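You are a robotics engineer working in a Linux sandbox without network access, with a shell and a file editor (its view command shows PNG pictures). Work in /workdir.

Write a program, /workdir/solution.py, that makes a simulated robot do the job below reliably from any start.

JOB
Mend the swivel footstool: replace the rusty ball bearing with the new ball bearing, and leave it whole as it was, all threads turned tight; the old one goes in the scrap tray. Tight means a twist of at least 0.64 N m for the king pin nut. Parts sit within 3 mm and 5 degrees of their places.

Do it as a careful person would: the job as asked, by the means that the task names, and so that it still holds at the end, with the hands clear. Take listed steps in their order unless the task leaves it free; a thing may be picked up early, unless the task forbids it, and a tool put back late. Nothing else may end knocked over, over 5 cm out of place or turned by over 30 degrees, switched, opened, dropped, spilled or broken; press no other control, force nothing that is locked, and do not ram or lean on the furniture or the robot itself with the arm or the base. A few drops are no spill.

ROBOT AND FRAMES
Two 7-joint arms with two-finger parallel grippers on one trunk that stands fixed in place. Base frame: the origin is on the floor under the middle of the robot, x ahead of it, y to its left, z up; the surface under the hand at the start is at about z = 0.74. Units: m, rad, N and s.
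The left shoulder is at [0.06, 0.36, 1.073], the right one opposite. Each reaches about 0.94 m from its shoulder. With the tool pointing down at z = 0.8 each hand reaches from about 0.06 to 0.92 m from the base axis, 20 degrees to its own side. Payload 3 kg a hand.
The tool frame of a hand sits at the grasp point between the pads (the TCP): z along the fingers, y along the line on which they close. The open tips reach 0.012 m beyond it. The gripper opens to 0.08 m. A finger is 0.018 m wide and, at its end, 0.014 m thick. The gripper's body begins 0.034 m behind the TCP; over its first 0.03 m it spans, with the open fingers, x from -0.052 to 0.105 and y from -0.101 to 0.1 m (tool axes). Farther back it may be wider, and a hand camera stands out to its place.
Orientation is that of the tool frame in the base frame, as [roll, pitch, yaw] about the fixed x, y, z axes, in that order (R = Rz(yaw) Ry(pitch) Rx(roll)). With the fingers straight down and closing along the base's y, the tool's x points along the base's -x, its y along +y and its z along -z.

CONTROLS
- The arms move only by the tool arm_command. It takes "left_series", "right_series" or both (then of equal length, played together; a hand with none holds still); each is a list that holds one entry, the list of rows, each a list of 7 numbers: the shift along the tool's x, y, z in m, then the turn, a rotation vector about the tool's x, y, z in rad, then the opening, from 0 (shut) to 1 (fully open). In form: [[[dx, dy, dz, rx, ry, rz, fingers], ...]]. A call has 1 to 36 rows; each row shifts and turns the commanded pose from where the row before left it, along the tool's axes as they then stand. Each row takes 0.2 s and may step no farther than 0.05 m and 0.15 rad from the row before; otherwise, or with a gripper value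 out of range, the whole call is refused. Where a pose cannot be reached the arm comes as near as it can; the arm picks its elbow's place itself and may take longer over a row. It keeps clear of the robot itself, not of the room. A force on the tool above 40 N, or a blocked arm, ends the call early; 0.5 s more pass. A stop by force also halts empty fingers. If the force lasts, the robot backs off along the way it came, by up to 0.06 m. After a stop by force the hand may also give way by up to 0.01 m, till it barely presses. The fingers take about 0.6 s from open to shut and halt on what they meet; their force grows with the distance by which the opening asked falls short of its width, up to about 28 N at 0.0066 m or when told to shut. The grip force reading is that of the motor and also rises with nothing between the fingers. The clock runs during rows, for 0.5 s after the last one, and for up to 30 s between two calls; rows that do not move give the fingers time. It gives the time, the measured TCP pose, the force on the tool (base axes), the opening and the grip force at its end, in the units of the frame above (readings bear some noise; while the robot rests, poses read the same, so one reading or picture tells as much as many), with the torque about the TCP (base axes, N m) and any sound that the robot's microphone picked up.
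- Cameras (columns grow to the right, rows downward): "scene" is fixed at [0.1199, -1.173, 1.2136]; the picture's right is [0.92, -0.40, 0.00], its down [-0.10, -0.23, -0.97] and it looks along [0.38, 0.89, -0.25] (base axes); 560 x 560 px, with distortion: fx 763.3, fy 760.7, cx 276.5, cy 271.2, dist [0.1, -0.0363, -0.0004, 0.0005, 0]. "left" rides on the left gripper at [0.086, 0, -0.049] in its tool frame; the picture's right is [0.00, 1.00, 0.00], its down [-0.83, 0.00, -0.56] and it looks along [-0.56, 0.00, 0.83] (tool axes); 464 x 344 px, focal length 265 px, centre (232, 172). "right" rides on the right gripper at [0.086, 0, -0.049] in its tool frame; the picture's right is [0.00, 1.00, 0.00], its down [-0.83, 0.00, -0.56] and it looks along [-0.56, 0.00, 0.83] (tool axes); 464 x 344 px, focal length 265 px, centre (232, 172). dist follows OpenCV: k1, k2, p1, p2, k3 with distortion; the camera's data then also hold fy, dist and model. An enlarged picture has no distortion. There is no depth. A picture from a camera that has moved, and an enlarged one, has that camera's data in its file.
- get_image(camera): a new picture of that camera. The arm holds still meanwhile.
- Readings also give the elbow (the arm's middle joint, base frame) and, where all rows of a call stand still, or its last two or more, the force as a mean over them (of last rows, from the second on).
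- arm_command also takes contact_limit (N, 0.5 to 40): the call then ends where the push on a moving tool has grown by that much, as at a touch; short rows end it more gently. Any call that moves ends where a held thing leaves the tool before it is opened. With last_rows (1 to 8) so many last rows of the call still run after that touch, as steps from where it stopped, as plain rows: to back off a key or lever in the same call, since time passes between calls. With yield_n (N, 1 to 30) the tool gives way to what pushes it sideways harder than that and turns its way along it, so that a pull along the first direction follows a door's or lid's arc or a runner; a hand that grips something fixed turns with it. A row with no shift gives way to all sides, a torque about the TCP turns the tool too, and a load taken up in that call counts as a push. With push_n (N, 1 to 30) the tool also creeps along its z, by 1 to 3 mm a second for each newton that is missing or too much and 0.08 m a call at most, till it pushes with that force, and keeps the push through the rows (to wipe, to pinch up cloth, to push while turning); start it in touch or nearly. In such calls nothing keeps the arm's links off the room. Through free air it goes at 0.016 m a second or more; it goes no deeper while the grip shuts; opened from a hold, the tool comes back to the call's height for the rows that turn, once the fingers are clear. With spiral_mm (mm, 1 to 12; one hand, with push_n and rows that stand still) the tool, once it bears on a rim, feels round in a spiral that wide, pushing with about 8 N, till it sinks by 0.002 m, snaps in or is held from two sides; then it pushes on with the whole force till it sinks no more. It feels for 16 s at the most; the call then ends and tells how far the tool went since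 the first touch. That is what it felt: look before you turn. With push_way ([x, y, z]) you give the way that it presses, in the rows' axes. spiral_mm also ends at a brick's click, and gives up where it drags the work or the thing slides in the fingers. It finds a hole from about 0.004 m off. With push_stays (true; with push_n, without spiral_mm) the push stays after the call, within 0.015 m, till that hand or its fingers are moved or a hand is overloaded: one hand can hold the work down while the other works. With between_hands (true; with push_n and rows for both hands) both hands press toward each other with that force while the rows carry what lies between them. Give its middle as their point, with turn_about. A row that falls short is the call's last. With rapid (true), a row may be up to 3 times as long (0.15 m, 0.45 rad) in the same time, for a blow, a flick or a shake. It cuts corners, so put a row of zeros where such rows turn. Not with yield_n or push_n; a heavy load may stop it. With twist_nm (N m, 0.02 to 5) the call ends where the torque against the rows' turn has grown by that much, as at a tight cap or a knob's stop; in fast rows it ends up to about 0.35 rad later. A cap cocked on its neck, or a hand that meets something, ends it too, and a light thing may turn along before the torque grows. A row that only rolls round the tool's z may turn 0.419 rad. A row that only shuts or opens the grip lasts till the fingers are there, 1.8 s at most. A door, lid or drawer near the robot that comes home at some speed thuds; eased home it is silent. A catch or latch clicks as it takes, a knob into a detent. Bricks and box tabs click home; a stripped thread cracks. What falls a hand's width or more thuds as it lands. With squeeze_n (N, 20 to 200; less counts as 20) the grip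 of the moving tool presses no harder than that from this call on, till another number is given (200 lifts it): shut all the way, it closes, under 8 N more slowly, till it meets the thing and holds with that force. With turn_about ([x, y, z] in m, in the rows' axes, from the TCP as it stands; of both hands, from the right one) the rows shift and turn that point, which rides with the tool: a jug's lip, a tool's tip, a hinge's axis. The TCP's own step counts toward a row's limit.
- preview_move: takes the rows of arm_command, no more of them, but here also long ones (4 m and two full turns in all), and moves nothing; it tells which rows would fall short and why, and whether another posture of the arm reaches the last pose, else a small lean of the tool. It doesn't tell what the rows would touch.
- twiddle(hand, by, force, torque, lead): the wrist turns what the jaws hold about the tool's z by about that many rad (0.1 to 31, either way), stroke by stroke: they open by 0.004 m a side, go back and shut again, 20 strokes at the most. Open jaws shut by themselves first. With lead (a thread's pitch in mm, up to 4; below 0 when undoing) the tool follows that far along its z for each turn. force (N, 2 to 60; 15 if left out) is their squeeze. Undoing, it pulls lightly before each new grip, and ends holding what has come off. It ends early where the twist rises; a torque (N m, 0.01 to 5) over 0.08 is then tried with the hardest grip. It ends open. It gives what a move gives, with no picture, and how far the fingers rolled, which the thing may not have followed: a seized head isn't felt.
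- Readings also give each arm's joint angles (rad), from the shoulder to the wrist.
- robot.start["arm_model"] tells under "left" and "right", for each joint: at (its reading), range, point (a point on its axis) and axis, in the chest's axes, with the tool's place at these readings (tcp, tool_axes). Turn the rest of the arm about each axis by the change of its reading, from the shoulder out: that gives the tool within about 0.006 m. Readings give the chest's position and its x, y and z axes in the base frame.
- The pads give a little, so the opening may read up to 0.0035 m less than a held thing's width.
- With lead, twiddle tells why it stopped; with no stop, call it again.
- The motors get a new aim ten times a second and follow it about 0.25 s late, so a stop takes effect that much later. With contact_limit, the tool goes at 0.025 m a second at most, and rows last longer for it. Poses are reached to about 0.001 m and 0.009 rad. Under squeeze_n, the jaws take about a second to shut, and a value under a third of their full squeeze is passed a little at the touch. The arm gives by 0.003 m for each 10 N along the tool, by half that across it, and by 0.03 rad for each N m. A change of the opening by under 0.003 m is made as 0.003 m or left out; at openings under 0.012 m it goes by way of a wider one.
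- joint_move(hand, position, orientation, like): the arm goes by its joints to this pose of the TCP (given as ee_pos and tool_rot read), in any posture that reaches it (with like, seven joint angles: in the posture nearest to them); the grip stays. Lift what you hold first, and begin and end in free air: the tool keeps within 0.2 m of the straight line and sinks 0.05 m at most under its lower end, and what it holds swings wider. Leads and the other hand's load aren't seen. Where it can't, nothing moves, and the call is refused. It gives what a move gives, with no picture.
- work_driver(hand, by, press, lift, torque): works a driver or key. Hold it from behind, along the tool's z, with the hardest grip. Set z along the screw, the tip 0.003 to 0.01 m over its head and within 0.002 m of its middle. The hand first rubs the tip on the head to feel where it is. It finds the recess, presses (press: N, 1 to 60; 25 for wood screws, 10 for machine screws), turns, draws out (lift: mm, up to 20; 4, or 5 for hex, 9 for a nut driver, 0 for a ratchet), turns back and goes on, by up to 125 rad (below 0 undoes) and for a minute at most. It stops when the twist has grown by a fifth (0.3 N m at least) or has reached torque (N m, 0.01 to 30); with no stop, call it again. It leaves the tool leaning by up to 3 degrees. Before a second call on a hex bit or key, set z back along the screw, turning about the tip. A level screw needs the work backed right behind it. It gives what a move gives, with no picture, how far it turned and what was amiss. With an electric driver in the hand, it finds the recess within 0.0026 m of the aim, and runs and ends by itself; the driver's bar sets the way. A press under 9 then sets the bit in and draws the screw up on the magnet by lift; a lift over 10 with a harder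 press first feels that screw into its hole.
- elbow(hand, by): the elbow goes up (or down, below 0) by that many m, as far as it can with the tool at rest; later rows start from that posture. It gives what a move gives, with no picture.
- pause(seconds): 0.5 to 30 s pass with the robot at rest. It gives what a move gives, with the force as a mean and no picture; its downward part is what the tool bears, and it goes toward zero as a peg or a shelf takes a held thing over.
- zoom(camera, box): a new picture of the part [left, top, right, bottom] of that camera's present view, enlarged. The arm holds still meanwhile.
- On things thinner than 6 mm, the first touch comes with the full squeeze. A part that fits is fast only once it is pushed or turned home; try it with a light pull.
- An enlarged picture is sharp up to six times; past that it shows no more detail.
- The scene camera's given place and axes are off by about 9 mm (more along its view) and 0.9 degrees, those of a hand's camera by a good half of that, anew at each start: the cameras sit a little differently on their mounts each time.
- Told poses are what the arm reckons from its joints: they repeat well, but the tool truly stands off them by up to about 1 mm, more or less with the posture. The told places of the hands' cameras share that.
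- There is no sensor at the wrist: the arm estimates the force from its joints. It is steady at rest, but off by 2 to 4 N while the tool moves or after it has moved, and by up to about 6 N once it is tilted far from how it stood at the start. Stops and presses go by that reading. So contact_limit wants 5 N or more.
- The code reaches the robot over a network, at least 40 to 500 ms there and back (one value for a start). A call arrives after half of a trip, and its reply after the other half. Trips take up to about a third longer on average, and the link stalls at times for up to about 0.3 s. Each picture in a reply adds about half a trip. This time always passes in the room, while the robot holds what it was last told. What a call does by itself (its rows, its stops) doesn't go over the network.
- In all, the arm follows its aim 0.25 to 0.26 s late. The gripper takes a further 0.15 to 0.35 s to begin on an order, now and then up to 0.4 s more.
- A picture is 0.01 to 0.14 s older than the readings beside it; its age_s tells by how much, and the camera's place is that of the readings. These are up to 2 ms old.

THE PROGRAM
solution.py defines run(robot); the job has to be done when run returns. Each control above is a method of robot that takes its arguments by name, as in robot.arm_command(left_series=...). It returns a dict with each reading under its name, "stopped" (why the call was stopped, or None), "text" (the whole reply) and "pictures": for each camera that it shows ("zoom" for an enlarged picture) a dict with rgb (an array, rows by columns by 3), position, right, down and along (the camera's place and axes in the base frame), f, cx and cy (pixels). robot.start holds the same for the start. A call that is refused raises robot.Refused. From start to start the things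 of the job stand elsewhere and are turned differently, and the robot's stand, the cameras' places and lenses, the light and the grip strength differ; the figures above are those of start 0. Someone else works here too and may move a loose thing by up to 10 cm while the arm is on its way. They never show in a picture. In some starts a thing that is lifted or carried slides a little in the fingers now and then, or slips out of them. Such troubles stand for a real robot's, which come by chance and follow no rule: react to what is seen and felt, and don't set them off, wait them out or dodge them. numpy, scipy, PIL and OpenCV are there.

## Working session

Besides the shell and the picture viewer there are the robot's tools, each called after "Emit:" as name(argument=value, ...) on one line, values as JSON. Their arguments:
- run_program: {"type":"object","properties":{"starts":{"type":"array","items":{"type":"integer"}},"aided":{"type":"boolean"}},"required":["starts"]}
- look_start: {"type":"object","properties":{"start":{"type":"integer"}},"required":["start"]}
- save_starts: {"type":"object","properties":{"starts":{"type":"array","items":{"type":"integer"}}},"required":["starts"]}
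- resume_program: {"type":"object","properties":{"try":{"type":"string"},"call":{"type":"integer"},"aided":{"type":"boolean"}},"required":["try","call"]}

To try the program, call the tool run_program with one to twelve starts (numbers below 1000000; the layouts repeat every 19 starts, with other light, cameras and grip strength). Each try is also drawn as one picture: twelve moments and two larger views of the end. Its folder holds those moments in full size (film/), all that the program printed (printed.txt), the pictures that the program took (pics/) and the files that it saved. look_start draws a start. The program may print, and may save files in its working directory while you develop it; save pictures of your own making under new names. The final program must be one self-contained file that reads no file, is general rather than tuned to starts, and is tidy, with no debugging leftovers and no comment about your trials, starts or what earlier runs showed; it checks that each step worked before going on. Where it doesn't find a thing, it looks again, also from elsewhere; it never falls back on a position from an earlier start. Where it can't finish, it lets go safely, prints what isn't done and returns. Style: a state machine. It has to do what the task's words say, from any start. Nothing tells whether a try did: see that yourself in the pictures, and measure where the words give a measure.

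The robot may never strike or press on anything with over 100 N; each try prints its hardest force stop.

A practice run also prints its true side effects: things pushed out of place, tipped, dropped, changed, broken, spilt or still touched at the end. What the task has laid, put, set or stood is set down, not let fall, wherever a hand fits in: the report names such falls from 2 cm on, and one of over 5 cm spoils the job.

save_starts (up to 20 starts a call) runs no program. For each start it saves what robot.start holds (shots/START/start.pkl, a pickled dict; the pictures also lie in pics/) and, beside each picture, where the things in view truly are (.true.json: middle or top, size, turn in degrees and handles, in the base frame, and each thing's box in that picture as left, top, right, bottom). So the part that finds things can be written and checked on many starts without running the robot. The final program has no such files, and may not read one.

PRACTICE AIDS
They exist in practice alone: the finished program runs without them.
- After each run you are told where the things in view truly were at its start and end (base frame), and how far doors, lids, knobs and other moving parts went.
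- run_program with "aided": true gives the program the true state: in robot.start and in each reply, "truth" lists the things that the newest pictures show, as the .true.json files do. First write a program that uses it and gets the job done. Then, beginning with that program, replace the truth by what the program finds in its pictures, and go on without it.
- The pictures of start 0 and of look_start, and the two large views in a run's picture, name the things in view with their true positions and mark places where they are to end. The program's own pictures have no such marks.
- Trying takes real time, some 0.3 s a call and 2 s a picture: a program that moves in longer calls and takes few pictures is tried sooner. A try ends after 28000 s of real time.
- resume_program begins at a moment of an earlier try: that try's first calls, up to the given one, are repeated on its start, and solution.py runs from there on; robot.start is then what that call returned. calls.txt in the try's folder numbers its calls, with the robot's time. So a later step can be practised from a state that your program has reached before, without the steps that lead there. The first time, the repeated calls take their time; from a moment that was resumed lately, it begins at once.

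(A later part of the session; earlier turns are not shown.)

Emit:
run_program(starts=[20,21,22,23,24,25,26,27,29,34,36,37], aided=true)

```text
start 20: the program ran to its end; ended at 1309 s after 651 calls; force stops 0; side effects: none; picture: runs/032_start20/film.png
truly, at the start (base frame, m): footstool base middle [0.572, 0.247, 0.812], turned 5.0 degrees; new ball bearing middle [0.743, 0.009, 0.745], turned -92.0 degrees; seat cross middle [0.572, 0.247, 0.871], turned 5.0 degrees; round wooden seat middle [0.572, 0.247, 0.886], turned 5.0 degrees; swivel scrap top [0.715, -0.127, 0.744], turned -86.0 degrees; spanner middle [0.587, -0.032, 0.745], turned -85.0 degrees
truly, at the end (base frame, m): footstool base middle [0.573, 0.256, 0.812], turned 3.0 degrees; bearing ring middle [0.573, 0.255, 0.862], turned -8.0 degrees; seat cross middle [0.573, 0.255, 0.871], turned -41.0 degrees; round wooden seat middle [0.521, 0.546, 0.763], turned 23.0 degrees; king pin nut middle [0.573, 0.256, 0.88], turned 96.0 degrees; rusty ball bearing middle [0.714, -0.127, 0.749], turned -84.0 degrees; swivel scrap top [0.715, -0.127, 0.744], turned -86.0 degrees
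Stopped, since the spanner is nowhere to be seen. Not done: the seat is not back on

start 21: the program ran to its end; ended at 1619 s after 835 calls; force stops 2, the hardest at 40 N; side effects: none; picture: runs/032_start21/film.png
truly, at the start (base frame, m): footstool base middle [0.785, 0.167, 0.812], turned -19.0 degrees; new ball bearing middle [0.701, -0.126, 0.745], turned -69.0 degrees; seat cross middle [0.785, 0.167, 0.871], turned -19.0 degrees; round wooden seat middle [0.785, 0.167, 0.886], turned -19.0 degrees; king pin nut middle [0.785, 0.167, 0.88], turned -19.0 degrees; swivel scrap top [0.677, -0.242, 0.744], turned -90.0 degrees; spanner middle [0.556, -0.2, 0.745], turned -76.0 degrees; scrap tray middle [0.677, -0.242, 0.752], turned -90.0 degrees
truly, at the end (base frame, m): footstool base middle [0.783, 0.16, 0.812], turned -20.0 degrees; new ball bearing middle [0.783, 0.16, 0.853], turned 4.0 degrees; bearing ring middle [0.784, 0.16, 0.862], turned -32.0 degrees; seat cross middle [0.784, 0.16, 0.871], turned -52.0 degrees; round wooden seat middle [0.728, 0.469, 0.763], turned 10.0 degrees; rusty ball bearing middle [0.675, -0.241, 0.749], turned -100.0 degrees; swivel scrap top [0.677, -0.242, 0.744], turned -90.0 degrees; spanner middle [0.512, 0.4, 0.745], turned 157.0 degrees
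Stopped, since the spanner cannot be brought to the nut. Not done: the nut is not tightened; the seat is not back on

start 22: the program ran to its end; ended at 1075 s after 562 calls; force stops 0; side effects: none; picture: runs/032_start22/film.png
truly, at the start (base frame, m): footstool base middle [0.606, 0.281, 0.812], turned -8.0 degrees; new ball bearing middle [0.717, 0.013, 0.745], turned -103.0 degrees; bearing ring middle [0.606, 0.281, 0.862], turned -8.0 degrees; seat cross middle [0.606, 0.281, 0.871], turned -8.0 degrees; round wooden seat middle [0.606, 0.281, 0.886], turned -8.0 degrees; swivel scrap top [0.711, -0.14, 0.744], turned -92.0 degrees; spanner middle [0.587, -0.025, 0.745], turned -109.0 degrees; scrap tray middle [0.711, -0.14, 0.752], turned -92.0 degrees; leaflet middle [0.9, -0.04, 0.873], turned -90.0 degrees
truly, at the end (base frame, m): footstool base middle [0.601, 0.28, 0.812], turned -6.0 degrees; bearing ring middle [0.602, 0.28, 0.862], turned -3.0 degrees; seat cross middle [0.601, 0.279, 0.871], turned -7.0 degrees; round wooden seat middle [0.601, 0.279, 0.886], turned -6.0 degrees; king pin nut middle [0.601, 0.28, 0.88], turned -15.0 degrees; rusty ball bearing middle [0.712, -0.139, 0.749], turned -87.0 degrees; swivel scrap top [0.711, -0.14, 0.744], turned -92.0 degrees
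The footstool is mended.

start 23: the program ran to its end; ended at 1300 s after 598 calls; force stops 0; side effects: none; picture: runs/032_start23/film.png
truly, at the start (base frame, m): footstool base middle [0.677, 0.19, 0.812], turned -85.0 degrees; new ball bearing middle [0.762, -0.062, 0.745], turned -79.0 degrees; bearing ring middle [0.677, 0.19, 0.862], turned -85.0 degrees; seat cross middle [0.677, 0.19, 0.871], turned -85.0 degrees; round wooden seat middle [0.677, 0.19, 0.886], turned -85.0 degrees; king pin nut middle [0.677, 0.19, 0.88], turned -85.0 degrees; rusty ball bearing middle [0.677, 0.19, 0.853], turned -85.0 degrees; swivel scrap top [0.794, -0.293, 0.744], turned -103.0 degrees; spanner middle [0.609, -0.216, 0.745], turned -56.0 degrees
truly, at the end (base frame, m): footstool base middle [0.672, 0.197, 0.812], turned -82.0 degrees; new ball bearing middle [0.672, 0.197, 0.853], turned -37.0 degrees; bearing ring middle [0.672, 0.197, 0.862], turned -81.0 degrees; seat cross middle [0.671, 0.197, 0.871], turned -82.0 degrees; round wooden seat middle [0.671, 0.196, 0.886], turned -82.0 degrees; king pin nut middle [0.672, 0.197, 0.88], turned 39.0 degrees; rusty ball bearing middle [0.794, -0.293, 0.749], turned -168.0 degrees; swivel scrap top [0.794, -0.293, 0.744], turned -103.0 degrees
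The footstool is mended.

start 24: the program ran to its end; ended at 1219 s after 603 calls; force stops 0; side effects: none; picture: runs/032_start24/film.png
truly, at the start (base frame, m): footstool base middle [0.77, 0.299, 0.812], turned -82.0 degrees; new ball bearing middle [0.767, -0.019, 0.745], turned -123.0 degrees; bearing ring middle [0.77, 0.299, 0.862], turned -82.0 degrees; seat cross middle [0.77, 0.299, 0.871], turned -82.0 degrees; round wooden seat middle [0.77, 0.299, 0.886], turned -82.0 degrees; rusty ball bearing middle [0.77, 0.299, 0.853], turned -82.0 degrees; swivel scrap top [0.769, -0.163, 0.744], turned -115.0 degrees; spanner middle [0.618, -0.084, 0.745], turned -79.0 degrees; scrap tray middle [0.769, -0.163, 0.752], turned -115.0 degrees
truly, at the end (base frame, m): footstool base middle [0.768, 0.3, 0.812], turned -80.0 degrees; new ball bearing middle [0.769, 0.301, 0.853], turned -114.0 degrees; bearing ring middle [0.769, 0.3, 0.862], turned -107.0 degrees; seat cross middle [0.769, 0.3, 0.871], turned -82.0 degrees; round wooden seat middle [0.77, 0.299, 0.886], turned -82.0 degrees; rusty ball bearing middle [0.767, -0.161, 0.749], turned 171.0 degrees; swivel scrap top [0.769, -0.163, 0.744], turned -115.0 degrees
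The footstool is mended.

start 25: the program ran to its end; ended at 1505 s after 856 calls; force stops 0; side effects: none; picture: runs/032_start25/film.png
truly, at the start (base frame, m): footstool base middle [0.579, 0.332, 0.812], turned -44.0 degrees; new ball bearing middle [0.632, 0.056, 0.745], turned -81.0 degrees; bearing ring middle [0.579, 0.332, 0.862], turned -44.0 degrees; seat cross middle [0.579, 0.332, 0.871], turned -44.0 degrees; round wooden seat middle [0.579, 0.332, 0.886], turned -44.0 degrees; rusty ball bearing middle [0.579, 0.332, 0.853], turned -44.0 degrees; swivel scrap top [0.64, -0.137, 0.744], turned -97.0 degrees; leaflet middle [0.837, -0.138, 0.873], turned -95.0 degrees; spanner middle [0.51, -0.007, 0.745], turned -79.0 degrees; scrap tray middle [0.64, -0.137, 0.752], turned -97.0 degrees
truly, at the end (base frame, m): footstool base middle [0.546, 0.343, 0.812], turned -27.0 degrees; new ball bearing middle [0.546, 0.343, 0.853], turned -79.0 degrees; bearing ring middle [0.546, 0.344, 0.862], turned -12.0 degrees; seat cross middle [0.547, 0.344, 0.871], turned -26.0 degrees; round wooden seat middle [0.548, 0.343, 0.886], turned -26.0 degrees; king pin nut middle [0.546, 0.343, 0.88], turned -56.0 degrees; rusty ball bearing middle [0.641, -0.138, 0.749], turned -23.0 degrees; swivel scrap top [0.64, -0.137, 0.744], turned -97.0 degrees
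The footstool is mended.

start 26: the program ran to its end; ended at 1514 s after 632 calls; force stops 0; side effects: pressed on window west with the arm or base; picture: runs/032_start26/film.png
truly, at the start (base frame, m): footstool base middle [0.585, 0.172, 0.812], turned -20.0 degrees; new ball bearing middle [0.69, -0.076, 0.745], turned -119.0 degrees; bearing ring middle [0.585, 0.172, 0.862], turned -20.0 degrees; seat cross middle [0.585, 0.172, 0.871], turned -20.0 degrees; round wooden seat middle [0.585, 0.172, 0.886], turned -20.0 degrees; swivel scrap top [0.692, -0.274, 0.744], turned -99.0 degrees; spanner middle [0.578, -0.211, 0.745], turned -86.0 degrees; scrap tray middle [0.692, -0.274, 0.752], turned -99.0 degrees
truly, at the end (base frame, m): footstool base middle [0.582, 0.172, 0.812], turned -19.0 degrees; bearing ring middle [0.583, 0.172, 0.862], turned 104.0 degrees; seat cross middle [0.583, 0.172, 0.871], turned -20.0 degrees; round wooden seat middle [0.583, 0.172, 0.886], turned -19.0 degrees; king pin nut middle [0.582, 0.172, 0.88], turned 161.0 degrees; rusty ball bearing middle [0.69, -0.273, 0.749], turned -88.0 degrees; swivel scrap top [0.692, -0.274, 0.744], turned -99.0 degrees; spanner middle [0.578, -0.212, 0.745], turned -86.0 degrees
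The footstool is mended.

start 27: the program ran to its end; ended at 695 s after 485 calls; force stops 0; side effects: none; picture: runs/032_start27/film.png
truly, at the start (base frame, m): footstool base middle [0.589, 0.23, 0.812], turned -43.0 degrees; new ball bearing middle [0.599, -0.097, 0.745], turned -106.0 degrees; seat cross middle [0.589, 0.23, 0.871], turned -43.0 degrees; round wooden seat middle [0.589, 0.23, 0.886], turned -43.0 degrees; swivel scrap top [0.645, -0.206, 0.744], turned -90.0 degrees; spanner middle [0.507, -0.103, 0.745], turned -81.0 degrees; scrap tray middle [0.645, -0.206, 0.752], turned -90.0 degrees; leaflet middle [0.834, -0.204, 0.873], turned -85.0 degrees
truly, at the end (base frame, m): footstool base middle [0.589, 0.23, 0.812], turned -43.0 degrees; new ball bearing middle [0.599, -0.097, 0.745], turned -106.0 degrees; seat cross middle [0.588, 0.229, 0.871], turned -41.0 degrees; round wooden seat middle [0.538, 0.529, 0.763], turned 19.0 degrees; swivel scrap top [0.645, -0.206, 0.744], turned -90.0 degrees
Stopped, since the spanner sits badly in the fingers. Not done: the rusty bearing is not in the tray; the new bearing is not in the stool; the nut is not tightened; the seat is not back on

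start 29: the program ran to its end; ended at 1091 s after 520 calls; force stops 2, the hardest at 40 N; side effects: none; picture: runs/032_start29/film.png
truly, at the start (base frame, m): footstool base middle [0.641, 0.352, 0.812], turned -121.0 degrees; new ball bearing middle [0.699, 0.08, 0.745], turned -105.0 degrees; seat cross middle [0.641, 0.352, 0.871], turned -121.0 degrees; round wooden seat middle [0.641, 0.352, 0.886], turned -121.0 degrees; king pin nut middle [0.641, 0.352, 0.88], turned -121.0 degrees; swivel scrap top [0.755, -0.107, 0.744], turned -104.0 degrees; spanner middle [0.579, 0.014, 0.745], turned -117.0 degrees; scrap tray middle [0.755, -0.107, 0.752], turned -104.0 degrees
truly, at the end (base frame, m): footstool base middle [0.615, 0.365, 0.812], turned -120.0 degrees; bearing ring middle [0.615, 0.364, 0.862], turned -25.0 degrees; seat cross middle [0.445, 0.05, 0.744], turned -174.0 degrees; round wooden seat middle [0.508, 0.605, 0.763], turned -151.0 degrees; king pin nut middle [0.491, 0.184, 0.744], turned 128.0 degrees; rusty ball bearing middle [0.756, -0.108, 0.749], turned 152.0 degrees; swivel scrap top [0.755, -0.107, 0.744], turned -104.0 degrees; spanner middle [0.416, 0.339, 0.745], turned 92.0 degrees
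Stopped, since the cross does not go into its place. Not done: the nut is not tightened; the seat is not back on

start 34: the program ran to its end; ended at 1447 s after 615 calls; force stops 1, the hardest at 40 N; side effects: none; picture: runs/032_start34/film.png
truly, at the start (base frame, m): footstool base middle [0.797, 0.282, 0.812], turned 12.0 degrees; new ball bearing middle [0.764, 0.039, 0.745], turned -112.0 degrees; seat cross middle [0.797, 0.282, 0.871], turned 12.0 degrees; round wooden seat middle [0.797, 0.282, 0.886], turned 12.0 degrees; swivel scrap top [0.74, -0.116, 0.744], turned -108.0 degrees; spanner middle [0.626, -0.05, 0.745], turned -94.0 degrees
truly, at the end (base frame, m): footstool base middle [0.793, 0.285, 0.812], turned 13.0 degrees; bearing ring middle [0.793, 0.285, 0.862], turned 17.0 degrees; seat cross middle [0.793, 0.285, 0.871], turned 12.0 degrees; round wooden seat middle [0.793, 0.285, 0.886], turned 11.0 degrees; king pin nut middle [0.793, 0.285, 0.88], turned 118.0 degrees; rusty ball bearing middle [0.739, -0.117, 0.749], turned -85.0 degrees; swivel scrap top [0.74, -0.116, 0.744], turned -108.0 degrees
The footstool is mended.

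start 36: the program ran to its end; ended at 305 s after 177 calls; force stops 0; side effects: swivel spanner is still touched; picture: runs/032_start36/film.png
truly, at the start (base frame, m): footstool base middle [0.719, 0.366, 0.812], turned -68.0 degrees; new ball bearing middle [0.792, 0.119, 0.745], turned -115.0 degrees; seat cross middle [0.719, 0.366, 0.871], turned -68.0 degrees; round wooden seat middle [0.719, 0.366, 0.886], turned -68.0 degrees; king pin nut middle [0.719, 0.366, 0.88], turned -68.0 degrees; swivel scrap top [0.726, -0.06, 0.744], turned -87.0 degrees; spanner middle [0.602, 0.021, 0.745], turned -102.0 degrees; scrap tray middle [0.726, -0.06, 0.752], turned -87.0 degrees
truly, at the end (base frame, m): footstool base middle [0.717, 0.369, 0.812], turned -66.0 degrees; new ball bearing middle [0.792, 0.119, 0.745], turned -115.0 degrees; bearing ring middle [0.717, 0.369, 0.862], turned -55.0 degrees; seat cross middle [0.717, 0.369, 0.871], turned -37.0 degrees; round wooden seat middle [0.552, 0.591, 0.763], turned 25.0 degrees; king pin nut middle [0.717, 0.369, 0.88], turned -26.0 degrees; swivel scrap top [0.726, -0.06, 0.744], turned -87.0 degrees; spanner middle [0.387, 0.45, 1.043], turned -179.0 degrees
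Stopped, since the right arm fell short of its way. Not done: the rusty bearing is not in the tray; the new bearing is not in the stool; the nut is not tightened; the seat is not back on

start 37: the program ran to its end; ended at 1359 s after 604 calls; force stops 0; side effects: none; picture: runs/032_start37/film.png
truly, at the start (base frame, m): footstool base middle [0.799, 0.236, 0.812], turned -6.0 degrees; new ball bearing middle [0.75, -0.055, 0.745], turned -107.0 degrees; seat cross middle [0.799, 0.236, 0.871], turned -6.0 degrees; round wooden seat middle [0.799, 0.236, 0.886], turned -6.0 degrees; swivel scrap top [0.756, -0.232, 0.744], turned -105.0 degrees; spanner middle [0.617, -0.192, 0.745], turned -83.0 degrees; scrap tray middle [0.756, -0.232, 0.752], turned -105.0 degrees; leaflet middle [0.935, -0.152, 0.873], turned -90.0 degrees
truly, at the end (base frame, m): footstool base middle [0.795, 0.236, 0.812], turned -6.0 degrees; bearing ring middle [0.796, 0.236, 0.862], turned -4.0 degrees; seat cross middle [0.794, 0.236, 0.871], turned -5.0 degrees; round wooden seat middle [0.795, 0.235, 0.886], turned -5.0 degrees; rusty ball bearing middle [0.756, -0.231, 0.749], turned -97.0 degrees; swivel scrap top [0.756, -0.232, 0.744], turned -105.0 degrees
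The footstool is mended.
```

```bash
cd /workdir && for s in 20 21 22 23 24 25 26 27 29 34 36 37; do echo "=== $s"; grep -E 'SETBACK|STOP|SHORT|REACH|STUCK|twists' runs/032_start$s/log.txt | cut -c1-260; done
```

```text
=== 20
 282.3 p51 twists [0.   0.55 1.1  1.28 1.1  0.96 0.91 0.55 0.2  0.15] to 29.2° right [-5.  -6.9 30.8] widths [0.  0.  0.1 0.1 0.1 0.1 0.  0.  0. ]
 550.3 p62 left STOP it has come off its thread and is still held (572.1 246.6 898.8|127.7° t0.3) [ 0.1  1.  -1.2]
1061.0 p97 left STOP the twist at the wrist rose to the torque asked for (569.8 246.8 888.9|-43.8° t0.1) [-0.9 -0.3  0.4]
1128.8 p105 twists [0.   0.07 0.67 0.83 1.02 0.92 1.11 1.1 ] to 17.2° right [-1.8  4.5 32.3] widths [0.  0.  0.  0.  0.1 0.1 0.2]
1153.8 p107 SETBACK the spanner slipped out of the fingers
1303.0 p192 STUCK the spanner is nowhere to be seen
=== 21
 284.3 p50 twists [0.   0.08 1.1  1.29 1.09 0.94 0.75 0.58 0.47 0.03 0.03 0.03 0.82 1.16 0.98] to 45.0° right [ 2.5 -9.7 30.9] widths [0.  0.4 0.5 0.5 0.5 0.5 0.4 0.4 0.2 0.2 0.2 0.2 0.4 0.4]
 294.9 p52 SETBACK the jaw came off the nut
 346.5 p57 SETBACK the jaw did not go onto the nut
 384.0 p62 SETBACK the jaw did not go onto the nut
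 423.8 p67 SETBACK the jaw did not go onto the nut
 471.6 p72 SETBACK the jaw did not go onto the nut
 513.3 p77 SETBACK the jaw did not go onto the nut
 537.0 p80 SETBACK the spanner sits badly in the fingers
 619.5 p87 twists [ 0.   -0.04 -0.08  0.06 -0.04 -0.03 -0.05  0.16  0.04 -0.06 -0.15  0.03 -0.08 -0.01  0.08] to 45.0° right [-2.1 -3.7 30.8] widths [0. 0. 0. 0. 0. 0. 0. 0. 0. 0. 0. 0. 0. 0.]
 629.7 p89 SETBACK the jaw came off the nut
 688.2 p94 twists [ 0.    0.15  0.15  0.18  0.21  0.23  0.06  0.24  0.05 -0.   -0.    0.14 -0.04  0.01  0.09] to 45.0° right [ 0.4 -3.9 31.2] widths [0.  0.  0.  0.2 0.2 0.2 0.2 0.2 0.  0.  0.  0.  0.  0. ]
 698.4 p96 SETBACK the jaw came off the nut
 758.7 p101 twists [0.   0.28 0.32 0.24 0.18 0.17 0.25 0.21 0.36 0.26 0.25 0.33 0.25 0.27 0.28] to 45.0° right [ 2.3 -1.1 30.6] widths [0.  0.  0.  0.  0.  0.  0.  0.  0.2 0.2 0.2 0.2 0.2 0.2]
 988.4 p110 left STOP it has come off its thread and is still held (780.5 161.0 899.9|96.2° t0.3) [ 0.2 -1.7 -0.6]
1275.7 p137 left STOP stopped in row 15 (left hand): the force on the tool passed its limit at 40 N (the readings are from after the stop); the commanded pose is now the me (400.0 275.7 752.3|-14.4° t0.0) [-1.8 -0.7  1. ]
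1278.8 p137 left STOP stopped in row 3 (left hand): the force on the tool passed its limit at 40 N (the readings are from after the stop); the commanded pose is now the mea (400.3 275.8 753.2|-14.4° t0.0) [-2.8 -0.7  1.4]
1505.5 p146 left STOP the twist at the wrist rose to the torque asked for (782.8 160.4 890.4|-49.8° t0.8) [-3.1 -1.1  0.9]
1578.2 p154 twists [0.   0.66 0.92 0.74 0.76 0.99 1.06 1.02] to 15.0° right [ 1.4  1.8 31.3] widths [-0.2 -0.2 -0.2  0.   0.   0.   0. ]
1588.5 p156 SETBACK the nut is not yet tight
1588.5 p156 STUCK the spanner cannot be brought to the nut
=== 22
 182.6 p42 twists [0.   0.32 1.23 1.48 1.28 1.02 0.93 0.6  0.52 0.28 0.1  0.2  0.21 0.01 0.11] to 45.0° right [-3.  -3.4 31. ] widths [0.  0.4 0.4 0.4 0.4 0.4 0.  0.  0.  0.  0.  0.  0.  0. ]
 191.4 p44 SETBACK the jaw came off the nut
 240.7 p49 twists [ 0.    0.14  0.07  0.   -0.03  0.03  0.12 -0.03  0.21  0.89  1.    0.14  0.2   0.09  0.1 ] to 45.0° right [ 4.7 -0.4 32.2] widths [0. 0. 0. 0. 0. 0. 0. 0. 0. 0. 0. 0. 0. 0.]
 461.2 p58 left STOP it has come off its thread and is still held (603.3 281.6 899.3|124.6° t0.4) [ 0.5 -2.2 -0.3]
 725.3 p90 left STOP stopped in row 3 (left hand): it sank and bears again, or is held from two sides; the commanded pose is now the measured one (603.3 279.9 888.2|-170.2° t0.8) [ 0.   0.2 -4.2]
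 933.9 p99 left STOP the twist at the wrist rose to the torque asked for (603.2 279.7 888.6|-37.8° t0.1) [-0.8 -2.1  1.3]
 994.2 p107 twists [0.   0.42 0.62 1.02 1.03 1.2 ] to 13.8° right [-1.4  2.4 31.5] widths [0.  0.  0.3 0.3 0.3]
=== 23
 292.8 p51 twists [0.   0.23 0.82 1.49 1.56 1.28 1.58 1.31 1.38 1.22 0.91 0.38 0.16 0.18 0.28] to 45.0° right [ 7.7  2.4 29.9] widths [0.  0.6 1.3 1.6 1.9 2.3 2.9 2.9 2.3 1.9 0.9 0.6 0.6 0.6]
 540.1 p61 left STOP it has come off its thread and is still held (674.4 196.7 900.2|111.8° t0.6) [-0.5  0.   0.3]
1087.7 p99 left STOP the twist at the wrist rose to the torque asked for (671.7 197.5 889.0|-102.8° t0.1) [ 0.1 -2.1  1.6]
1160.0 p107 twists [0.   0.66 0.8  0.98 1.13 1.04 1.01 1.29] to 15.5° right [-0.2 -0.8 30.8] widths [0.  0.  0.3 0.3 0.3 0.3 0.3]
=== 24
 289.4 p63 twists [0.   0.57 1.55 1.41 1.69 1.45 1.26 1.03 0.99 0.49 0.43 0.25 0.18 0.15 0.37] to 45.0° right [ 1.  -4.8 31.2] widths [0.  0.5 0.7 0.7 0.7 0.7 0.7 0.5 0.5 0.3 0.3 0.3 0.3 0.3]
 533.3 p72 left STOP it has come off its thread and is still held (767.4 301.3 900.9|108.8° t0.5) [-1.1 -1.1  2. ]
1025.1 p110 left STOP the twist at the wrist rose to the torque asked for (770.1 300.5 888.5|-22.0° t0.3) [-1.1 -1.8  1.8]
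1092.1 p118 twists [0.   0.49 0.82 0.93 0.96 1.05 1.44] to 13.8° right [ 2.7  1.3 30.3] widths [0.  0.  0.  0.  0.3 0.3]
=== 25
 160.7 p43 right STOP stopped in row 5 (right hand): the held thing left the tool; the commanded pose is now the measured one (416.0 0.2 935.2|132.4° t0.4) [ 0.6  0.4 -0.6]
 160.7 p43 SETBACK the spanner slipped out of the fingers
 218.4 p50 SETBACK the spanner sits badly in the fingers
 284.7 p57 twists [0.   0.39 1.16 0.8  1.08 1.25 1.14 1.08] to 24.1° right [ 2.4  6.3 29.8] widths [0.  0.3 0.8 1.5 2.  2.7 3. ]
 293.9 p60 SETBACK the nut is still tight
 336.4 p65 twists [0.   0.31 1.18 1.06 1.22 1.24 1.46 1.05 1.32] to 27.5° right [-0.7  3.8 32.8] widths [0.  0.3 0.8 1.4 2.  2.6 2.9 3.6]
 345.8 p68 SETBACK the nut is still tight
 373.8 p73 REACH right (508.2 280.9 898.8|55.0° t38.0) (499.6 269.3 909.6|54.9° t37.8) ['row 3 (row 3: the arm would meet the other arm; short by 0.018 m and 0.0 rad)']
 373.8 p73 SHORT right (508.2 280.9 898.8|55.0° t38.0) (499.6 269.3 909.6|54.9° t37.8) [0.305, 0.88, 0.719, 1.632, -1.346, 0.335, 0.887]
 374.8 p73 REACH right (499.6 269.3 919.6|54.9° t37.8) (500.0 269.3 910.6|55.0° t37.9) ['row 2 (row 2: the arm would meet the other arm; short by 0.003 m and 0.0 rad)']
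 379.8 p73 SETBACK the right arm fell short of its way
 401.8 p76 SETBACK the spanner sits badly in the fingers
 471.3 p84 twists [ 0.    0.44  0.92  0.92  0.79  0.84  0.91  0.64  0.6   0.25  0.07  0.23 -0.05  0.16  0.05] to 45.0° right [ 3.6  1.7 31.6] widths [0.  0.5 1.  1.5 2.  2.  1.5 1.2 0.8 0.6 0.5 0.5 0.4 0.4]
 479.7 p86 SETBACK the jaw came off the nut
 521.1 p91 twists [0.   0.21 0.36 0.37 0.38 0.17 0.07 0.32 0.28 0.28] to 29.2° right [ 0.4 -5.9 32.2] widths [0.  0.  0.  0.  0.  0.2 0.2 0.2 0.2]
 530.2 p93 SETBACK the jaw came off the nut
 556.4 p96 SETBACK the spanner sits badly in the fingers
 628.5 p103 twists [0.   0.5  0.32 0.35 0.47 0.2  0.55 0.37 0.5  0.53 0.4  0.39 0.4  0.18 0.18] to 45.0° right [ 2.7  0.4 32.1] widths [0. 0. 0. 0. 0. 0. 0. 0. 0. 0. 0. 0. 0. 0.]
 637.1 p105 SETBACK the jaw came off the nut
 691.4 p110 twists [0.   0.21 0.26 0.04 0.24 0.18 0.02 0.25 0.25 0.21 0.25 0.19 0.13 0.18 0.16] to 45.0° right [ 5.   2.3 31. ] widths [0. 0. 0. 0. 0. 0. 0. 0. 0. 0. 0. 0. 0. 0.]
 918.6 p119 left STOP it has come off its thread and is still held (547.5 346.4 899.1|140.8° t0.3) [ 2.7  0.7 -3. ]
 987.1 p125 left STOP stopped in row 4 (left hand): the held thing left the tool; the commanded pose is now the measured one (805.0 258.7 840.9|-7.8° t0.5) [ 1.6 -0.6 -3.1]
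 987.1 p125 SETBACK the ring slipped out of the fingers
1030.3 p132 SETBACK the new bearing is not where it was
1325.2 p152 left STOP the twist at the wrist rose to the torque asked for (546.2 344.0 890.5|-20.9° t0.5) [ 1.8 -0.2 -2.1]
1385.5 p160 twists [0.   0.16 0.8  0.9  1.1  0.97 1.13 1.12] to 15.5° right [-1.3  1.6 32.9] widths [0.  0.2 0.3 0.3 0.4 0.4 0.5]
=== 26
 101.1 p24 left STOP stopped in row 9 (left hand): the held thing left the tool; the commanded pose is now the measured one (583.1 173.0 933.7|-44.1° t0.1) [-0.5  0.6 -1. ]
 101.1 p24 SETBACK the seat slipped out of the fingers
 337.3 p53 twists [ 0.    0.49  1.28  1.5   1.51  1.28  1.04  1.13  0.58  0.39 -0.01  0.1   0.2   0.31  0.45] to 45.0° right [ 5.7  4.5 31.5] widths [0.  0.3 0.3 0.7 0.3 0.3 0.3 0.3 0.  0.  0.  0.  0.  0. ]
 612.3 p62 left STOP it has come off its thread and is still held (584.7 173.0 900.0|120.8° t0.5) [-1.4 -0.5 -0.8]
 810.0 p78 left STOP stopped in row 4 (left hand): the held thing left the tool; the commanded pose is now the measured one (688.5 -75.7 865.1|-30.3° t0.2) [ 0.   1.4 -0.3]
 810.0 p78 SETBACK the new bearing slipped out of the fingers
 878.5 p83 left STOP stopped in row 3 (left hand): it sank and bears again, or is held from two sides; the commanded pose is now the measured one (583.0 173.8 861.1|-19.9° t1.0) [-1.   1.3 -1.1]
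 955.1 p89 left STOP stopped in row 10 (left hand): the held thing left the tool; the commanded pose is now the measured one (581.7 172.6 949.6|0.1° t0.4) [-0.5  0.9 -2.1]
 955.1 p89 SETBACK the cross slipped out of the fingers
 985.9 p93 left STOP stopped in row 8 (left hand): the held thing left the tool; the commanded pose is now the measured one (524.4 -12.2 779.0|63.3° t0.6) [-0.6  0.1 -0.9]
 985.9 p93 SETBACK the cross slipped out of the fingers
 997.1 p93 left STOP stopped in row 10 (left hand): the arm was blocked; the commanded pose is now the measured one (403.4 319.1 1054.4|16.1° t0.4) [-0.1  1.7 -0.6]
 997.1 p93 SETBACK the left arm was stopped: stopped in row 10 (left hand): the arm was blocked; the commanded pose is now the measured one
1001.3 p93 left STOP stopped in row 3 (left hand): the arm was blocked (forearm on something outside); the commanded pose is now the measured one (394.6 343.2 1058.5|12.8° t0.6) [-0.1 -0.5 -0.2]
1001.3 p93 SETBACK the left arm was stopped: stopped in row 3 (left hand): the arm was blocked (forearm on something outside); the commanded pose is now the measured one
1002.8 p93 left STOP stopped in row 3 (left hand): the arm was blocked; the commanded pose is now the measured one (384.6 374.0 1057.7|8.7° t0.9) [-0.2  0.3 -0.7]
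1002.8 p93 SETBACK the left arm was stopped: stopped in row 3 (left hand): the arm was blocked; the commanded pose is now the measured one
1005.0 p93 left STOP stopped in row 2 (left hand): the arm was blocked; the commanded pose is now the measured one (382.4 379.6 1058.0|8.3° t0.9) [-1.1  1.1 -0.1]
1005.0 p93 SETBACK the left arm was stopped: stopped in row 2 (left hand): the arm was blocked; the commanded pose is now the measured one
1292.5 p107 left STOP the twist at the wrist rose to the torque asked for (581.6 173.0 888.6|-37.0° t0.1) [-0.9  1.9 -0.2]
1371.1 p115 twists [0.   0.24 0.28 0.69 0.71 0.72 0.97 1.24] to 18.9° right [ 0.5  2.8 31.3] widths [0.  0.  0.3 0.3 0.3 0.3 0.3]
=== 27
 225.0 p51 SETBACK the jaw did not go onto the nut
 239.6 p54 SETBACK the spanner sits badly in the fingers
 279.9 p59 SETBACK the spanner sits badly in the fingers
 322.4 p64 SETBACK the spanner sits badly in the fingers
 362.2 p69 SETBACK the spanner sits badly in the fingers
 403.5 p74 SETBACK the spanner sits badly in the fingers
 442.9 p79 SETBACK the spanner sits badly in the fingers
 481.9 p84 SETBACK the spanner sits badly in the fingers
 524.5 p89 SETBACK the spanner sits badly in the fingers
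 568.3 p94 SETBACK the spanner sits badly in the fingers
 608.5 p99 SETBACK the spanner sits badly in the fingers
 648.8 p104 SETBACK the spanner sits badly in the fingers
 690.4 p109 SETBACK the spanner sits badly in the fingers
 690.4 p109 STUCK the spanner sits badly in the fingers
=== 29
 143.6 p37 left STOP stopped in row 1 (left hand): the force on the tool passed its limit at 40 N (the readings are from after the stop); the commanded pose is now the mea (565.3 -8.0 752.3|62.7° t0.2) [0.6 0.6 1.7]
 196.3 p42 twists [0.   0.57 1.25 1.32 1.44 1.28 1.26 0.88 0.65 0.51 0.32 0.26 0.31 0.12 0.09] to 45.0° right [-2.7 -3.9 30.8] widths [0.  0.3 0.5 0.5 0.5 0.5 0.5 0.3 0.3 0.  0.  0.  0.  0. ]
 450.6 p51 left STOP it has come off its thread and is still held (638.4 353.8 901.0|129.9° t0.7) [ 1.2 -0.5 -1.1]
 485.9 p54 left STOP stopped in row 10 (left hand): the held thing left the tool; the commanded pose is now the measured one (481.7 105.8 933.9|-30.0° t0.8) [ 2.5 -0.2  1.4]
 485.9 p54 SETBACK the cross slipped out of the fingers
 509.9 p57 left STOP stopped in row 5 (left hand): the held thing left the tool; the commanded pose is now the measured one (415.6 -9.8 805.0|-46.3° t0.2) [1.5 1.9 1.4]
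 509.9 p57 SETBACK the ring slipped out of the fingers
 595.9 p69 right STOP stopped in row 16 (right hand): the force on the tool passed its limit at 40 N (the readings are from after the stop); the commanded pose is now the m (461.6 -131.5 752.7|24.2° t0.2) [-0.5  0.4 -0.1]
 605.0 p69 right STOP stopped in row 4 (right hand): the held thing left the tool; the commanded pose is now the measured one (551.2 -122.8 934.4|12.4° t0.1) [1.1 0.9 0.2]
 605.0 p69 SETBACK the rusty bearing slipped out of the fingers
 625.2 p73 right STOP stopped in row 7 (right hand): the held thing left the tool; the commanded pose is now the measured one (516.3 -127.3 935.0|29.9° t0.3) [1.4 1.5 0.4]
 625.2 p73 SETBACK the rusty bearing slipped out of the fingers
 784.1 p92 left STOP stopped in row 3 (left hand): it sank and bears again, or is held from two sides; the commanded pose is now the measured one (636.7 354.0 880.0|-172.3° t1.0) [ 0.2  1.8 -1.5]
 806.1 p92 SETBACK the cross does not go into its place
 819.1 p94 left STOP stopped in row 3 (left hand): it sank and bears again, or is held from two sides; the commanded pose is now the measured one (634.3 355.3 880.0|-172.9° t1.7) [ 1.2 -0.9 -2. ]
 827.1 p94 left STOP stopped in row 3 (left hand): it sank and bears again, or is held from two sides; the commanded pose is now the measured one (633.5 354.7 879.6|-173.5° t1.2) [-0.2 -0.7 -2. ]
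 830.7 p94 SETBACK the cross does not go into its place
 845.5 p96 left STOP stopped in row 3 (left hand): it sank and bears again, or is held from two sides; the commanded pose is now the measured one (632.1 355.9 883.0|-172.9° t3.1) [ 2.3  0.6 -1.8]
 868.0 p96 SETBACK the cross does not go into its place
 879.5 p98 left STOP stopped in row 3 (left hand): it sank and bears again, or is held from two sides; the commanded pose is now the measured one (631.6 357.7 883.2|-172.5° t2.9) [1.7 0.8 0.4]
 888.0 p98 left STOP stopped in row 3 (left hand): it sank and bears again, or is held from two sides; the commanded pose is now the measured one (630.8 356.3 879.7|-173.4° t0.9) [ 3.8  0.7 -3.3]
 891.5 p98 SETBACK the cross does not go into its place
 904.5 p100 left STOP stopped in row 3 (left hand): it sank and bears again, or is held from two sides; the commanded pose is now the measured one (631.2 356.7 880.1|-173.0° t2.0) [ 3.5  0.4 -1.8]
 926.6 p100 SETBACK the cross does not go into its place
 939.2 p102 left STOP stopped in row 3 (left hand): it sank and bears again, or is held from two sides; the commanded pose is now the measured one (632.9 359.6 883.0|-172.8° t2.9) [ 3.1 -0.5 -2. ]
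 946.9 p102 left STOP stopped in row 3 (left hand): it sank and bears again, or is held from two sides; the commanded pose is now the measured one (633.6 359.1 879.6|-173.1° t1.0) [2.2 0.4 0. ]
 950.4 p102 SETBACK the cross does not go into its place
 963.3 p104 left STOP stopped in row 3 (left hand): it sank and bears again, or is held from two sides; the commanded pose is now the measured one (633.7 358.9 880.0|-172.8° t1.7) [ 2.6  1.7 -1.2]
 985.7 p104 SETBACK the cross does not go into its place
1004.6 p107 left STOP stopped in row 3 (left hand): it sank and bears again, or is held from two sides; the commanded pose is now the measured one (627.5 360.0 880.4|-172.7° t2.1) [ 3.5  0.9 -1. ]
1024.9 p107 SETBACK the cross does not go into its place
1044.0 p110 left STOP stopped in row 3 (left hand): it sank and bears again, or is held from two sides; the commanded pose is now the measured one (618.1 363.7 880.0|-172.7° t1.9) [ 4.3 -0.2 -1.2]
1066.1 p110 SETBACK the cross does not go into its place
1066.1 p110 STUCK the cross does not go into its place
=== 34
 298.7 p50 twists [0.   0.59 1.4  1.49 1.4  1.18 1.18 0.83 0.44] to 27.0° right [-0.6 -2.2 31.2] widths [0.  0.3 0.3 0.3 0.3 0.3 0.3 0. ]
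 312.0 p52 SETBACK the nut is still tight
 378.0 p57 twists [ 0.    0.62  1.04  0.26  0.17  0.22  0.3   0.3   0.32  0.26  0.24  0.24 -0.05  0.11  0.12] to 45.0° right [ 1.1 -4.8 31.8] widths [0.  0.3 0.  0.  0.  0.  0.  0.  0.  0.  0.  0.  0.  0. ]
 636.3 p66 left STOP it has come off its thread and is still held (794.9 284.2 899.3|107.3° t0.4) [-1.2 -2.2  0.4]
 649.9 p67 left STOP stopped in row 8 (left hand): the force on the tool passed its limit at 40 N (the readings are from after the stop); the commanded pose is now the mea (430.0 410.5 752.4|7.4° t0.5) [ 1.5 -0.5 -0.8]
 947.5 p92 left STOP stopped in row 3 (left hand): it sank and bears again, or is held from two sides; the commanded pose is now the measured one (794.1 285.2 880.5|-178.0° t0.2) [-0.3 -2.1 -0.5]
1175.2 p101 left STOP the twist at the wrist rose to the torque asked for (793.0 284.7 888.5|-83.7° t0.1) [ 1.1 -0.3  0.5]
1244.3 p109 SETBACK the right hand missed the cross
1296.9 p114 twists [0.   0.16 0.57 0.95 1.   1.01 1.22] to 15.5° right [-1.2  1.3 30.9] widths [0.  0.3 0.3 0.3 0.3 0.3]
=== 36
 207.5 p42 SETBACK the jaw did not go onto the nut
 265.9 p47 twists [0.   0.39 1.3  1.21 1.31 1.23 0.96 0.96 0.59 0.42 0.24 0.16 0.2  0.17 0.14] to 45.0° right [-2.9 -2.9 32.4] widths [0.  0.3 0.5 0.8 0.8 0.7 0.5 0.3 0.3 0.1 0.1 0.1 0.1 0.1]
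 279.1 p49 REACH right (615.5 251.3 1060.0|47.9° t53.8) (616.0 251.6 1038.6|47.9° t53.7) ['row 3 (row 3: the arm would meet the other arm; short by 0.021 m and 0.0 rad)']
 279.1 p49 SHORT right (615.5 251.3 1060.0|47.9° t53.8) (616.0 251.6 1038.6|47.9° t53.7) [0.567, 0.698, 0.234, 1.51, -0.899, 0.023, 0.726]
 279.1 p49 SETBACK the right arm fell short of its way
 280.2 p49 REACH right (616.0 251.6 1060.0|47.9° t53.7) (615.9 251.8 1038.1|47.9° t53.8) ['row 1 (row 1: the arm would meet the other arm; short by 0.021 m and 0.0 rad)']
 280.2 p49 SHORT right (616.0 251.6 1060.0|47.9° t53.7) (615.9 251.8 1038.1|47.9° t53.8) [0.569, 0.7, 0.232, 1.51, -0.899, 0.021, 0.728]
 280.2 p49 SETBACK the right arm fell short of its way
 281.3 p49 REACH right (615.9 251.8 1060.0|47.9° t53.8) (615.9 251.8 1038.2|47.9° t53.8) ['row 1 (row 1: the arm would meet the other arm; short by 0.022 m and 0.0 rad)']
 281.3 p49 SHORT right (615.9 251.8 1060.0|47.9° t53.8) (615.9 251.8 1038.2|47.9° t53.8) [0.567, 0.7, 0.232, 1.51, -0.899, 0.021, 0.728]
 281.3 p49 SETBACK the right arm fell short of its way
 282.4 p49 REACH right (615.9 251.8 1060.0|47.9° t53.8) (615.9 251.8 1038.2|47.9° t53.8) ['row 1 (row 1: the arm would meet the other arm; short by 0.022 m and 0.0 rad)']
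 282.4 p49 SHORT right (615.9 251.8 1060.0|47.9° t53.8) (615.9 251.8 1038.2|47.9° t53.8) [0.569, 0.7, 0.232, 1.51, -0.899, 0.021, 0.728]
 282.4 p49 SETBACK the right arm fell short of its way
 283.6 p49 REACH right (615.9 251.8 1060.0|47.9° t53.8) (615.9 251.8 1038.2|47.9° t53.8) ['row 1 (row 1: the arm would meet the other arm; short by 0.022 m and 0.0 rad)']
 283.6 p49 SHORT right (615.9 251.8 1060.0|47.9° t53.8) (615.9 251.8 1038.2|47.9° t53.8) [0.567, 0.7, 0.232, 1.51, -0.899, 0.021, 0.728]
 283.6 p49 SETBACK the right arm fell short of its way
 284.8 p49 REACH right (615.9 251.8 1060.0|47.9° t53.8) (615.9 251.8 1038.2|47.9° t53.8) ['row 1 (row 1: the arm would meet the other arm; short by 0.022 m and 0.0 rad)']
 284.8 p49 SHORT right (615.9 251.8 1060.0|47.9° t53.8) (615.9 251.8 1038.2|47.9° t53.8) [0.569, 0.7, 0.232, 1.51, -0.899, 0.021, 0.728]
 284.8 p49 SETBACK the right arm fell short of its way
 285.9 p49 REACH right (615.9 251.8 1060.0|47.9° t53.8) (615.9 251.8 1038.2|47.9° t53.8) ['row 1 (row 1: the arm would meet the other arm; short by 0.022 m and 0.0 rad)']
 285.9 p49 SHORT right (615.9 251.8 1060.0|47.9° t53.8) (615.9 251.8 1038.2|47.9° t53.8) [0.567, 0.7, 0.232, 1.51, -0.899, 0.021, 0.728]
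 285.9 p49 SETBACK the right arm fell short of its way
 287.0 p49 REACH right (615.9 251.8 1060.0|47.9° t53.8) (615.9 251.8 1038.2|47.9° t53.8) ['row 1 (row 1: the arm would meet the other arm; short by 0.022 m and 0.0 rad)']
 287.0 p49 SHORT right (615.9 251.8 1060.0|47.9° t53.8) (615.9 251.8 1038.2|47.9° t53.8) [0.569, 0.7, 0.232, 1.51, -0.899, 0.021, 0.728]
 287.0 p49 SETBACK the right arm fell short of its way
 288.1 p49 REACH right (615.9 251.8 1060.0|47.9° t53.8) (615.9 251.8 1038.2|47.9° t53.8) ['row 1 (row 1: the arm would meet the other arm; short by 0.022 m and 0.0 rad)']
 288.1 p49 SHORT right (615.9 251.8 1060.0|47.9° t53.8) (615.9 251.8 1038.2|47.9° t53.8) [0.567, 0.7, 0.232, 1.51, -0.899, 0.021, 0.728]
 288.1 p49 SETBACK the right arm fell short of its way
 289.3 p49 REACH right (615.9 251.8 1060.0|47.9° t53.8) (615.9 251.8 1038.2|47.9° t53.8) ['row 1 (row 1: the arm would meet the other arm; short by 0.022 m and 0.0 rad)']
 289.3 p49 SHORT right (615.9 251.8 1060.0|47.9° t53.8) (615.9 251.8 1038.2|47.9° t53.8) [0.567, 0.7, 0.232, 1.51, -0.899, 0.021, 0.728]
 289.3 p49 SETBACK the right arm fell short of its way
 290.4 p49 REACH right (615.9 251.8 1060.0|47.9° t53.8) (615.9 251.8 1038.2|47.9° t53.8) ['row 1 (row 1: the arm would meet the other arm; short by 0.022 m and 0.0 rad)']
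 290.4 p49 SHORT right (615.9 251.8 1060.0|47.9° t53.8) (615.9 251.8 1038.2|47.9° t53.8) [0.569, 0.7, 0.232, 1.51, -0.899, 0.021, 0.728]
 290.4 p49 SETBACK the right arm fell short of its way
 291.7 p49 REACH right (615.9 251.8 1060.0|47.9° t53.8) (615.9 251.8 1038.2|47.9° t53.8) ['row 1 (row 1: the arm would meet the other arm; short by 0.022 m and 0.0 rad)']
 291.7 p49 SHORT right (615.9 251.8 1060.0|47.9° t53.8) (615.9 251.8 1038.2|47.9° t53.8) [0.569, 0.7, 0.232, 1.51, -0.899, 0.021, 0.728]
 291.7 p49 SETBACK the right arm fell short of its way
 291.7 p49 STUCK the right arm fell short of its way
 292.9 p49 REACH right (615.9 251.8 1060.0|47.9° t53.8) (615.9 251.8 1038.2|47.9° t53.8) ['row 1 (row 1: the arm would meet the other arm; short by 0.022 m and 0.0 rad)']
 292.9 p49 SHORT right (615.9 251.8 1060.0|47.9° t53.8) (615.9 251.8 1038.2|47.9° t53.8) [0.569, 0.7, 0.232, 1.51, -0.899, 0.021, 0.728]
=== 37
 237.7 p45 SETBACK the fingers came down on top of the spanner
 318.6 p52 twists [0.   0.92 1.43 1.2  1.25 1.12 0.89 0.73 0.51 0.13 0.12 0.18 0.14] to 40.5° right [-2.2 -4.2 29.9] widths [0.  0.2 0.5 0.5 0.2 0.2 0.  0.  0.  0.  0.  0. ]
 586.5 p61 left STOP it has come off its thread and is still held (797.6 237.2 901.6|102.2° t0.8) [-1.9  0.2  0.4]
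 884.9 p86 left STOP stopped in row 3 (left hand): it sank and bears again, or is held from two sides; the commanded pose is now the measured one (797.4 237.6 872.0|-9.4° t0.1) [-2.  -0.3  1.3]
1143.6 p99 left STOP the twist at the wrist rose to the torque asked for (795.4 237.8 889.4|-45.9° t0.2) [-2.3 -0.9  0.4]
1216.8 p107 twists [0.   0.04 0.58 0.82 0.83 1.27 1.5 ] to 15.5° right [ 4.   6.9 29.9] widths [0.  0.2 0.2 0.2 0.2 0.5]
```

```bash
cd /workdir && awk '$1+0>1100 && $1+0<1200' runs/032_start20/log.txt | cut -c1-240 | head -70; ls runs/032_start20 runs/032_start20/film; tail -5 runs/032_start20/calls.txt
```

```text
1102.2 p103 weave 12.1 [ 2.8 -0.3 -0.1]
1104.3 p103 jaw in 1.4 [ 1.9  3.4 -1.3]
1104.3 p104 grip spanner (-66.0 -4.6 -5.4|-179.8° t3.3) q0.95 slide [-0.2  0.1  0.8] -0.5° w 0.0181 TRUE(610 331 879 -117.0° tilt 1)
1104.3 p105 sight left nut (568.7 246.0 884.6|47.5° t0.3) q1.00 off [-0.  -0.5  0.1] TRUE(569 247 880 108.0° tilt 0)
1104.3 p105 jaw offset [1.85 0.01 0.42] turn 0.9
1113.9 p105 steady True (519.5 183.2 889.8|49.7° t38.0) (519.1 183.2 891.1|49.8° t38.0) 0.5196571722762527
1116.9 p105 press [-4.8 -3.4 32.6] [ 0.25 -0.61 32.  ] (519.3 182.9 887.1|49.7° t38.8) (519.4 183.1 870.8|49.7° t38.0)
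1118.0 p105 press [-2.  -0.1 32.7] [ 0.25 -0.61 32.  ] (519.3 182.8 887.1|49.6° t38.9) (518.3 181.7 871.2|49.7° t38.0)
1119.2 p105 press [ 0.6  3.2 32.1] [ 0.25 -0.61 32.  ] (519.3 182.8 887.1|49.7° t39.1) (518.1 181.5 871.6|49.7° t38.0)
1128.8 p105 twists [0.   0.07 0.67 0.83 1.02 0.92 1.11 1.1 ] to 17.2° right [-1.8  4.5 32.3] widths [0.  0.  0.  0.  0.1 0.1 0.2]
1130.2 p105 eased 0.0181 [ 3.5 -0.1 -2.9] [ 0.03 -0.07  0.27]
1130.2 p106 grip spanner (-66.3 -5.3 -5.3|-179.4° t3.5) q0.95 slide [-0.6 -0.2  1.1] -0.8° w 0.0181 TRUE(628 319 882 -130.0° tilt 0)
1130.2 p107 sight left nut (568.6 245.9 884.7|37.4° t0.6) q0.91 off [-0.1 -0.2  0.1] TRUE(569 247 880 97.0° tilt 1)
1130.2 p107 jaw offset [ 1.93 -0.25  2.46] turn -2.5
1139.0 p107 STATE return_spanner call 510 real 1916 rss 128
1153.8 p107 SETBACK the spanner slipped out of the fingers
1153.8 p107 STATE recover call 515 real 1954 rss 128
1162.5 p109 sight left spanner (337.8 32.7 743.6|161.1° t0.2) q0.37 off [ 1.   1.9 -2.8] TRUE(428 14 756 -11.0° tilt 90)
1162.5 p110 sight left spanner (625.0 254.2 742.5|2.8° t0.6) q0.36 off [-5.5 -6.5 -3.9] TRUE(428 14 756 -11.0° tilt 90)
1162.5 p111 sight left spanner (508.8 -11.4 743.9|-12.5° t0.3) q0.45 off [-11.3  -3.6  -2.5] TRUE(428 14 756 -11.0° tilt 90)
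1162.5 p112 sight left spanner (334.8 27.3 741.1|164.7° t0.3) q0.36 off [-10.4  10.1  -5.3] TRUE(428 14 756 -11.0° tilt 90)
1168.4 p114 sight left spanner (352.1 16.0 745.0|168.8° t0.5) q0.35 off [ 0.4  0.5 -1.4] TRUE(428 14 756 -11.0° tilt 90)
1168.4 p115 sight left spanner (507.8 -12.2 748.2|-12.9° t0.2) q0.42 off [3.1 9.1 1.8] TRUE(428 14 756 -11.0° tilt 90)
1168.4 p116 sight left spanner (339.9 24.5 744.4|164.7° t0.2) q0.40 off [-7.7 -3.5 -2. ] TRUE(428 14 756 -11.0° tilt 90)
1168.4 p117 sight left spanner (365.1 14.6 743.0|166.5° t0.4) q0.38 off [-8.7  2.9 -3.4] TRUE(428 14 756 -11.0° tilt 90)
1175.0 p119 sight left spanner (521.0 433.0 754.0|-20.6° t0.9) q0.24 off [-13.4  -2.3   7.6] TRUE(428 14 756 -11.0° tilt 90)
1175.0 p120 sight left spanner (594.1 449.2 758.6|15.8° t0.6) q0.20 off [-16.6 -10.7  12.2] TRUE(428 14 756 -11.0° tilt 90)
1175.0 p121 sight left spanner (557.3 437.3 751.0|-1.5° t0.9) q0.21 off [-13.7  -2.9   4.6] TRUE(428 14 756 -11.0° tilt 90)
1175.0 p122 sight left spanner (637.1 490.6 739.0|29.3° t0.8) q0.16 off [-0.6  4.9 -7.4] TRUE(428 14 756 -11.0° tilt 90)
1183.9 p124 sight right spanner (513.1 10.1 744.5|-11.1° t0.9) q0.37 off [-2.8  4.1 -1.9] TRUE(428 14 756 -11.0° tilt 90)
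1183.9 p125 sight right spanner (371.9 40.4 735.7|169.7° t1.7) q0.33 off [ 10.5  15.8 -10.7] TRUE(428 14 756 -11.0° tilt 90)
1183.9 p126 sight right spanner (338.0 30.8 749.0|172.5° t1.6) q0.38 off [  2.8 -15.7   2.6] TRUE(428 14 756 -11.0° tilt 90)
1183.9 p127 sight right spanner (513.5 20.0 737.8|-8.5° t4.5) q0.44 off [-3.9 -2.7 -8.6] TRUE(428 14 756 -11.0° tilt 90)
1196.4 p129 sight left spanner (584.7 132.8 741.4|-91.1° t0.4) q0.32 off [ 4.9 -3.3 -5. ] TRUE(428 14 756 -11.0° tilt 90)
1196.4 p130 sight left spanner (801.6 -178.8 767.5|-86.9° t0.5) q0.30 off [-4.5 11.  21.1] TRUE(428 14 756 -11.0° tilt 90)
1196.4 p131 sight left spanner (774.6 -121.0 765.7|-91.2° t1.7) q0.37 off [-14.6   8.2  19.3] TRUE(428 14 756 -11.0° tilt 90)
1196.4 p132 sight left spanner (511.6 -13.2 741.8|-12.5° t0.2) q0.50 off [-2.3 -4.  -4.6] TRUE(428 14 756 -11.0° tilt 90)
runs/032_start20:
calls.txt
film
film.png
log.txt
meta.pkl
pics
printed.txt
solution.py
start.pkl
state_0.pkl
state_138.pkl
state_175.pkl
state_205.pkl
state_218.pkl
state_229.pkl
state_249.pkl
state_267.pkl
state_284.pkl
state_294.pkl
state_328.pkl
state_34.pkl
state_352.pkl
state_376.pkl
state_400.pkl
state_425.pkl
state_441.pkl
state_455.pkl
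state_465.pkl
state_476.pkl
state_49.pkl
state_510.pkl
state_515.pkl
state_70.pkl
state_93.pkl

runs/032_start20/film:
00_0s.png
01_38s.png
02_64s.png
03_103s.png
04_153s.png
05_224s.png
06_283s.png
07_550s.png
08_759s.png
09_1034s.png
10_1154s.png
11_1309s.png
647 1304.8 s zoom
648 1305.3 s zoom
649 1305.8 s zoom
650 1306.3 s zoom
651 1309.3 s arm_command
```

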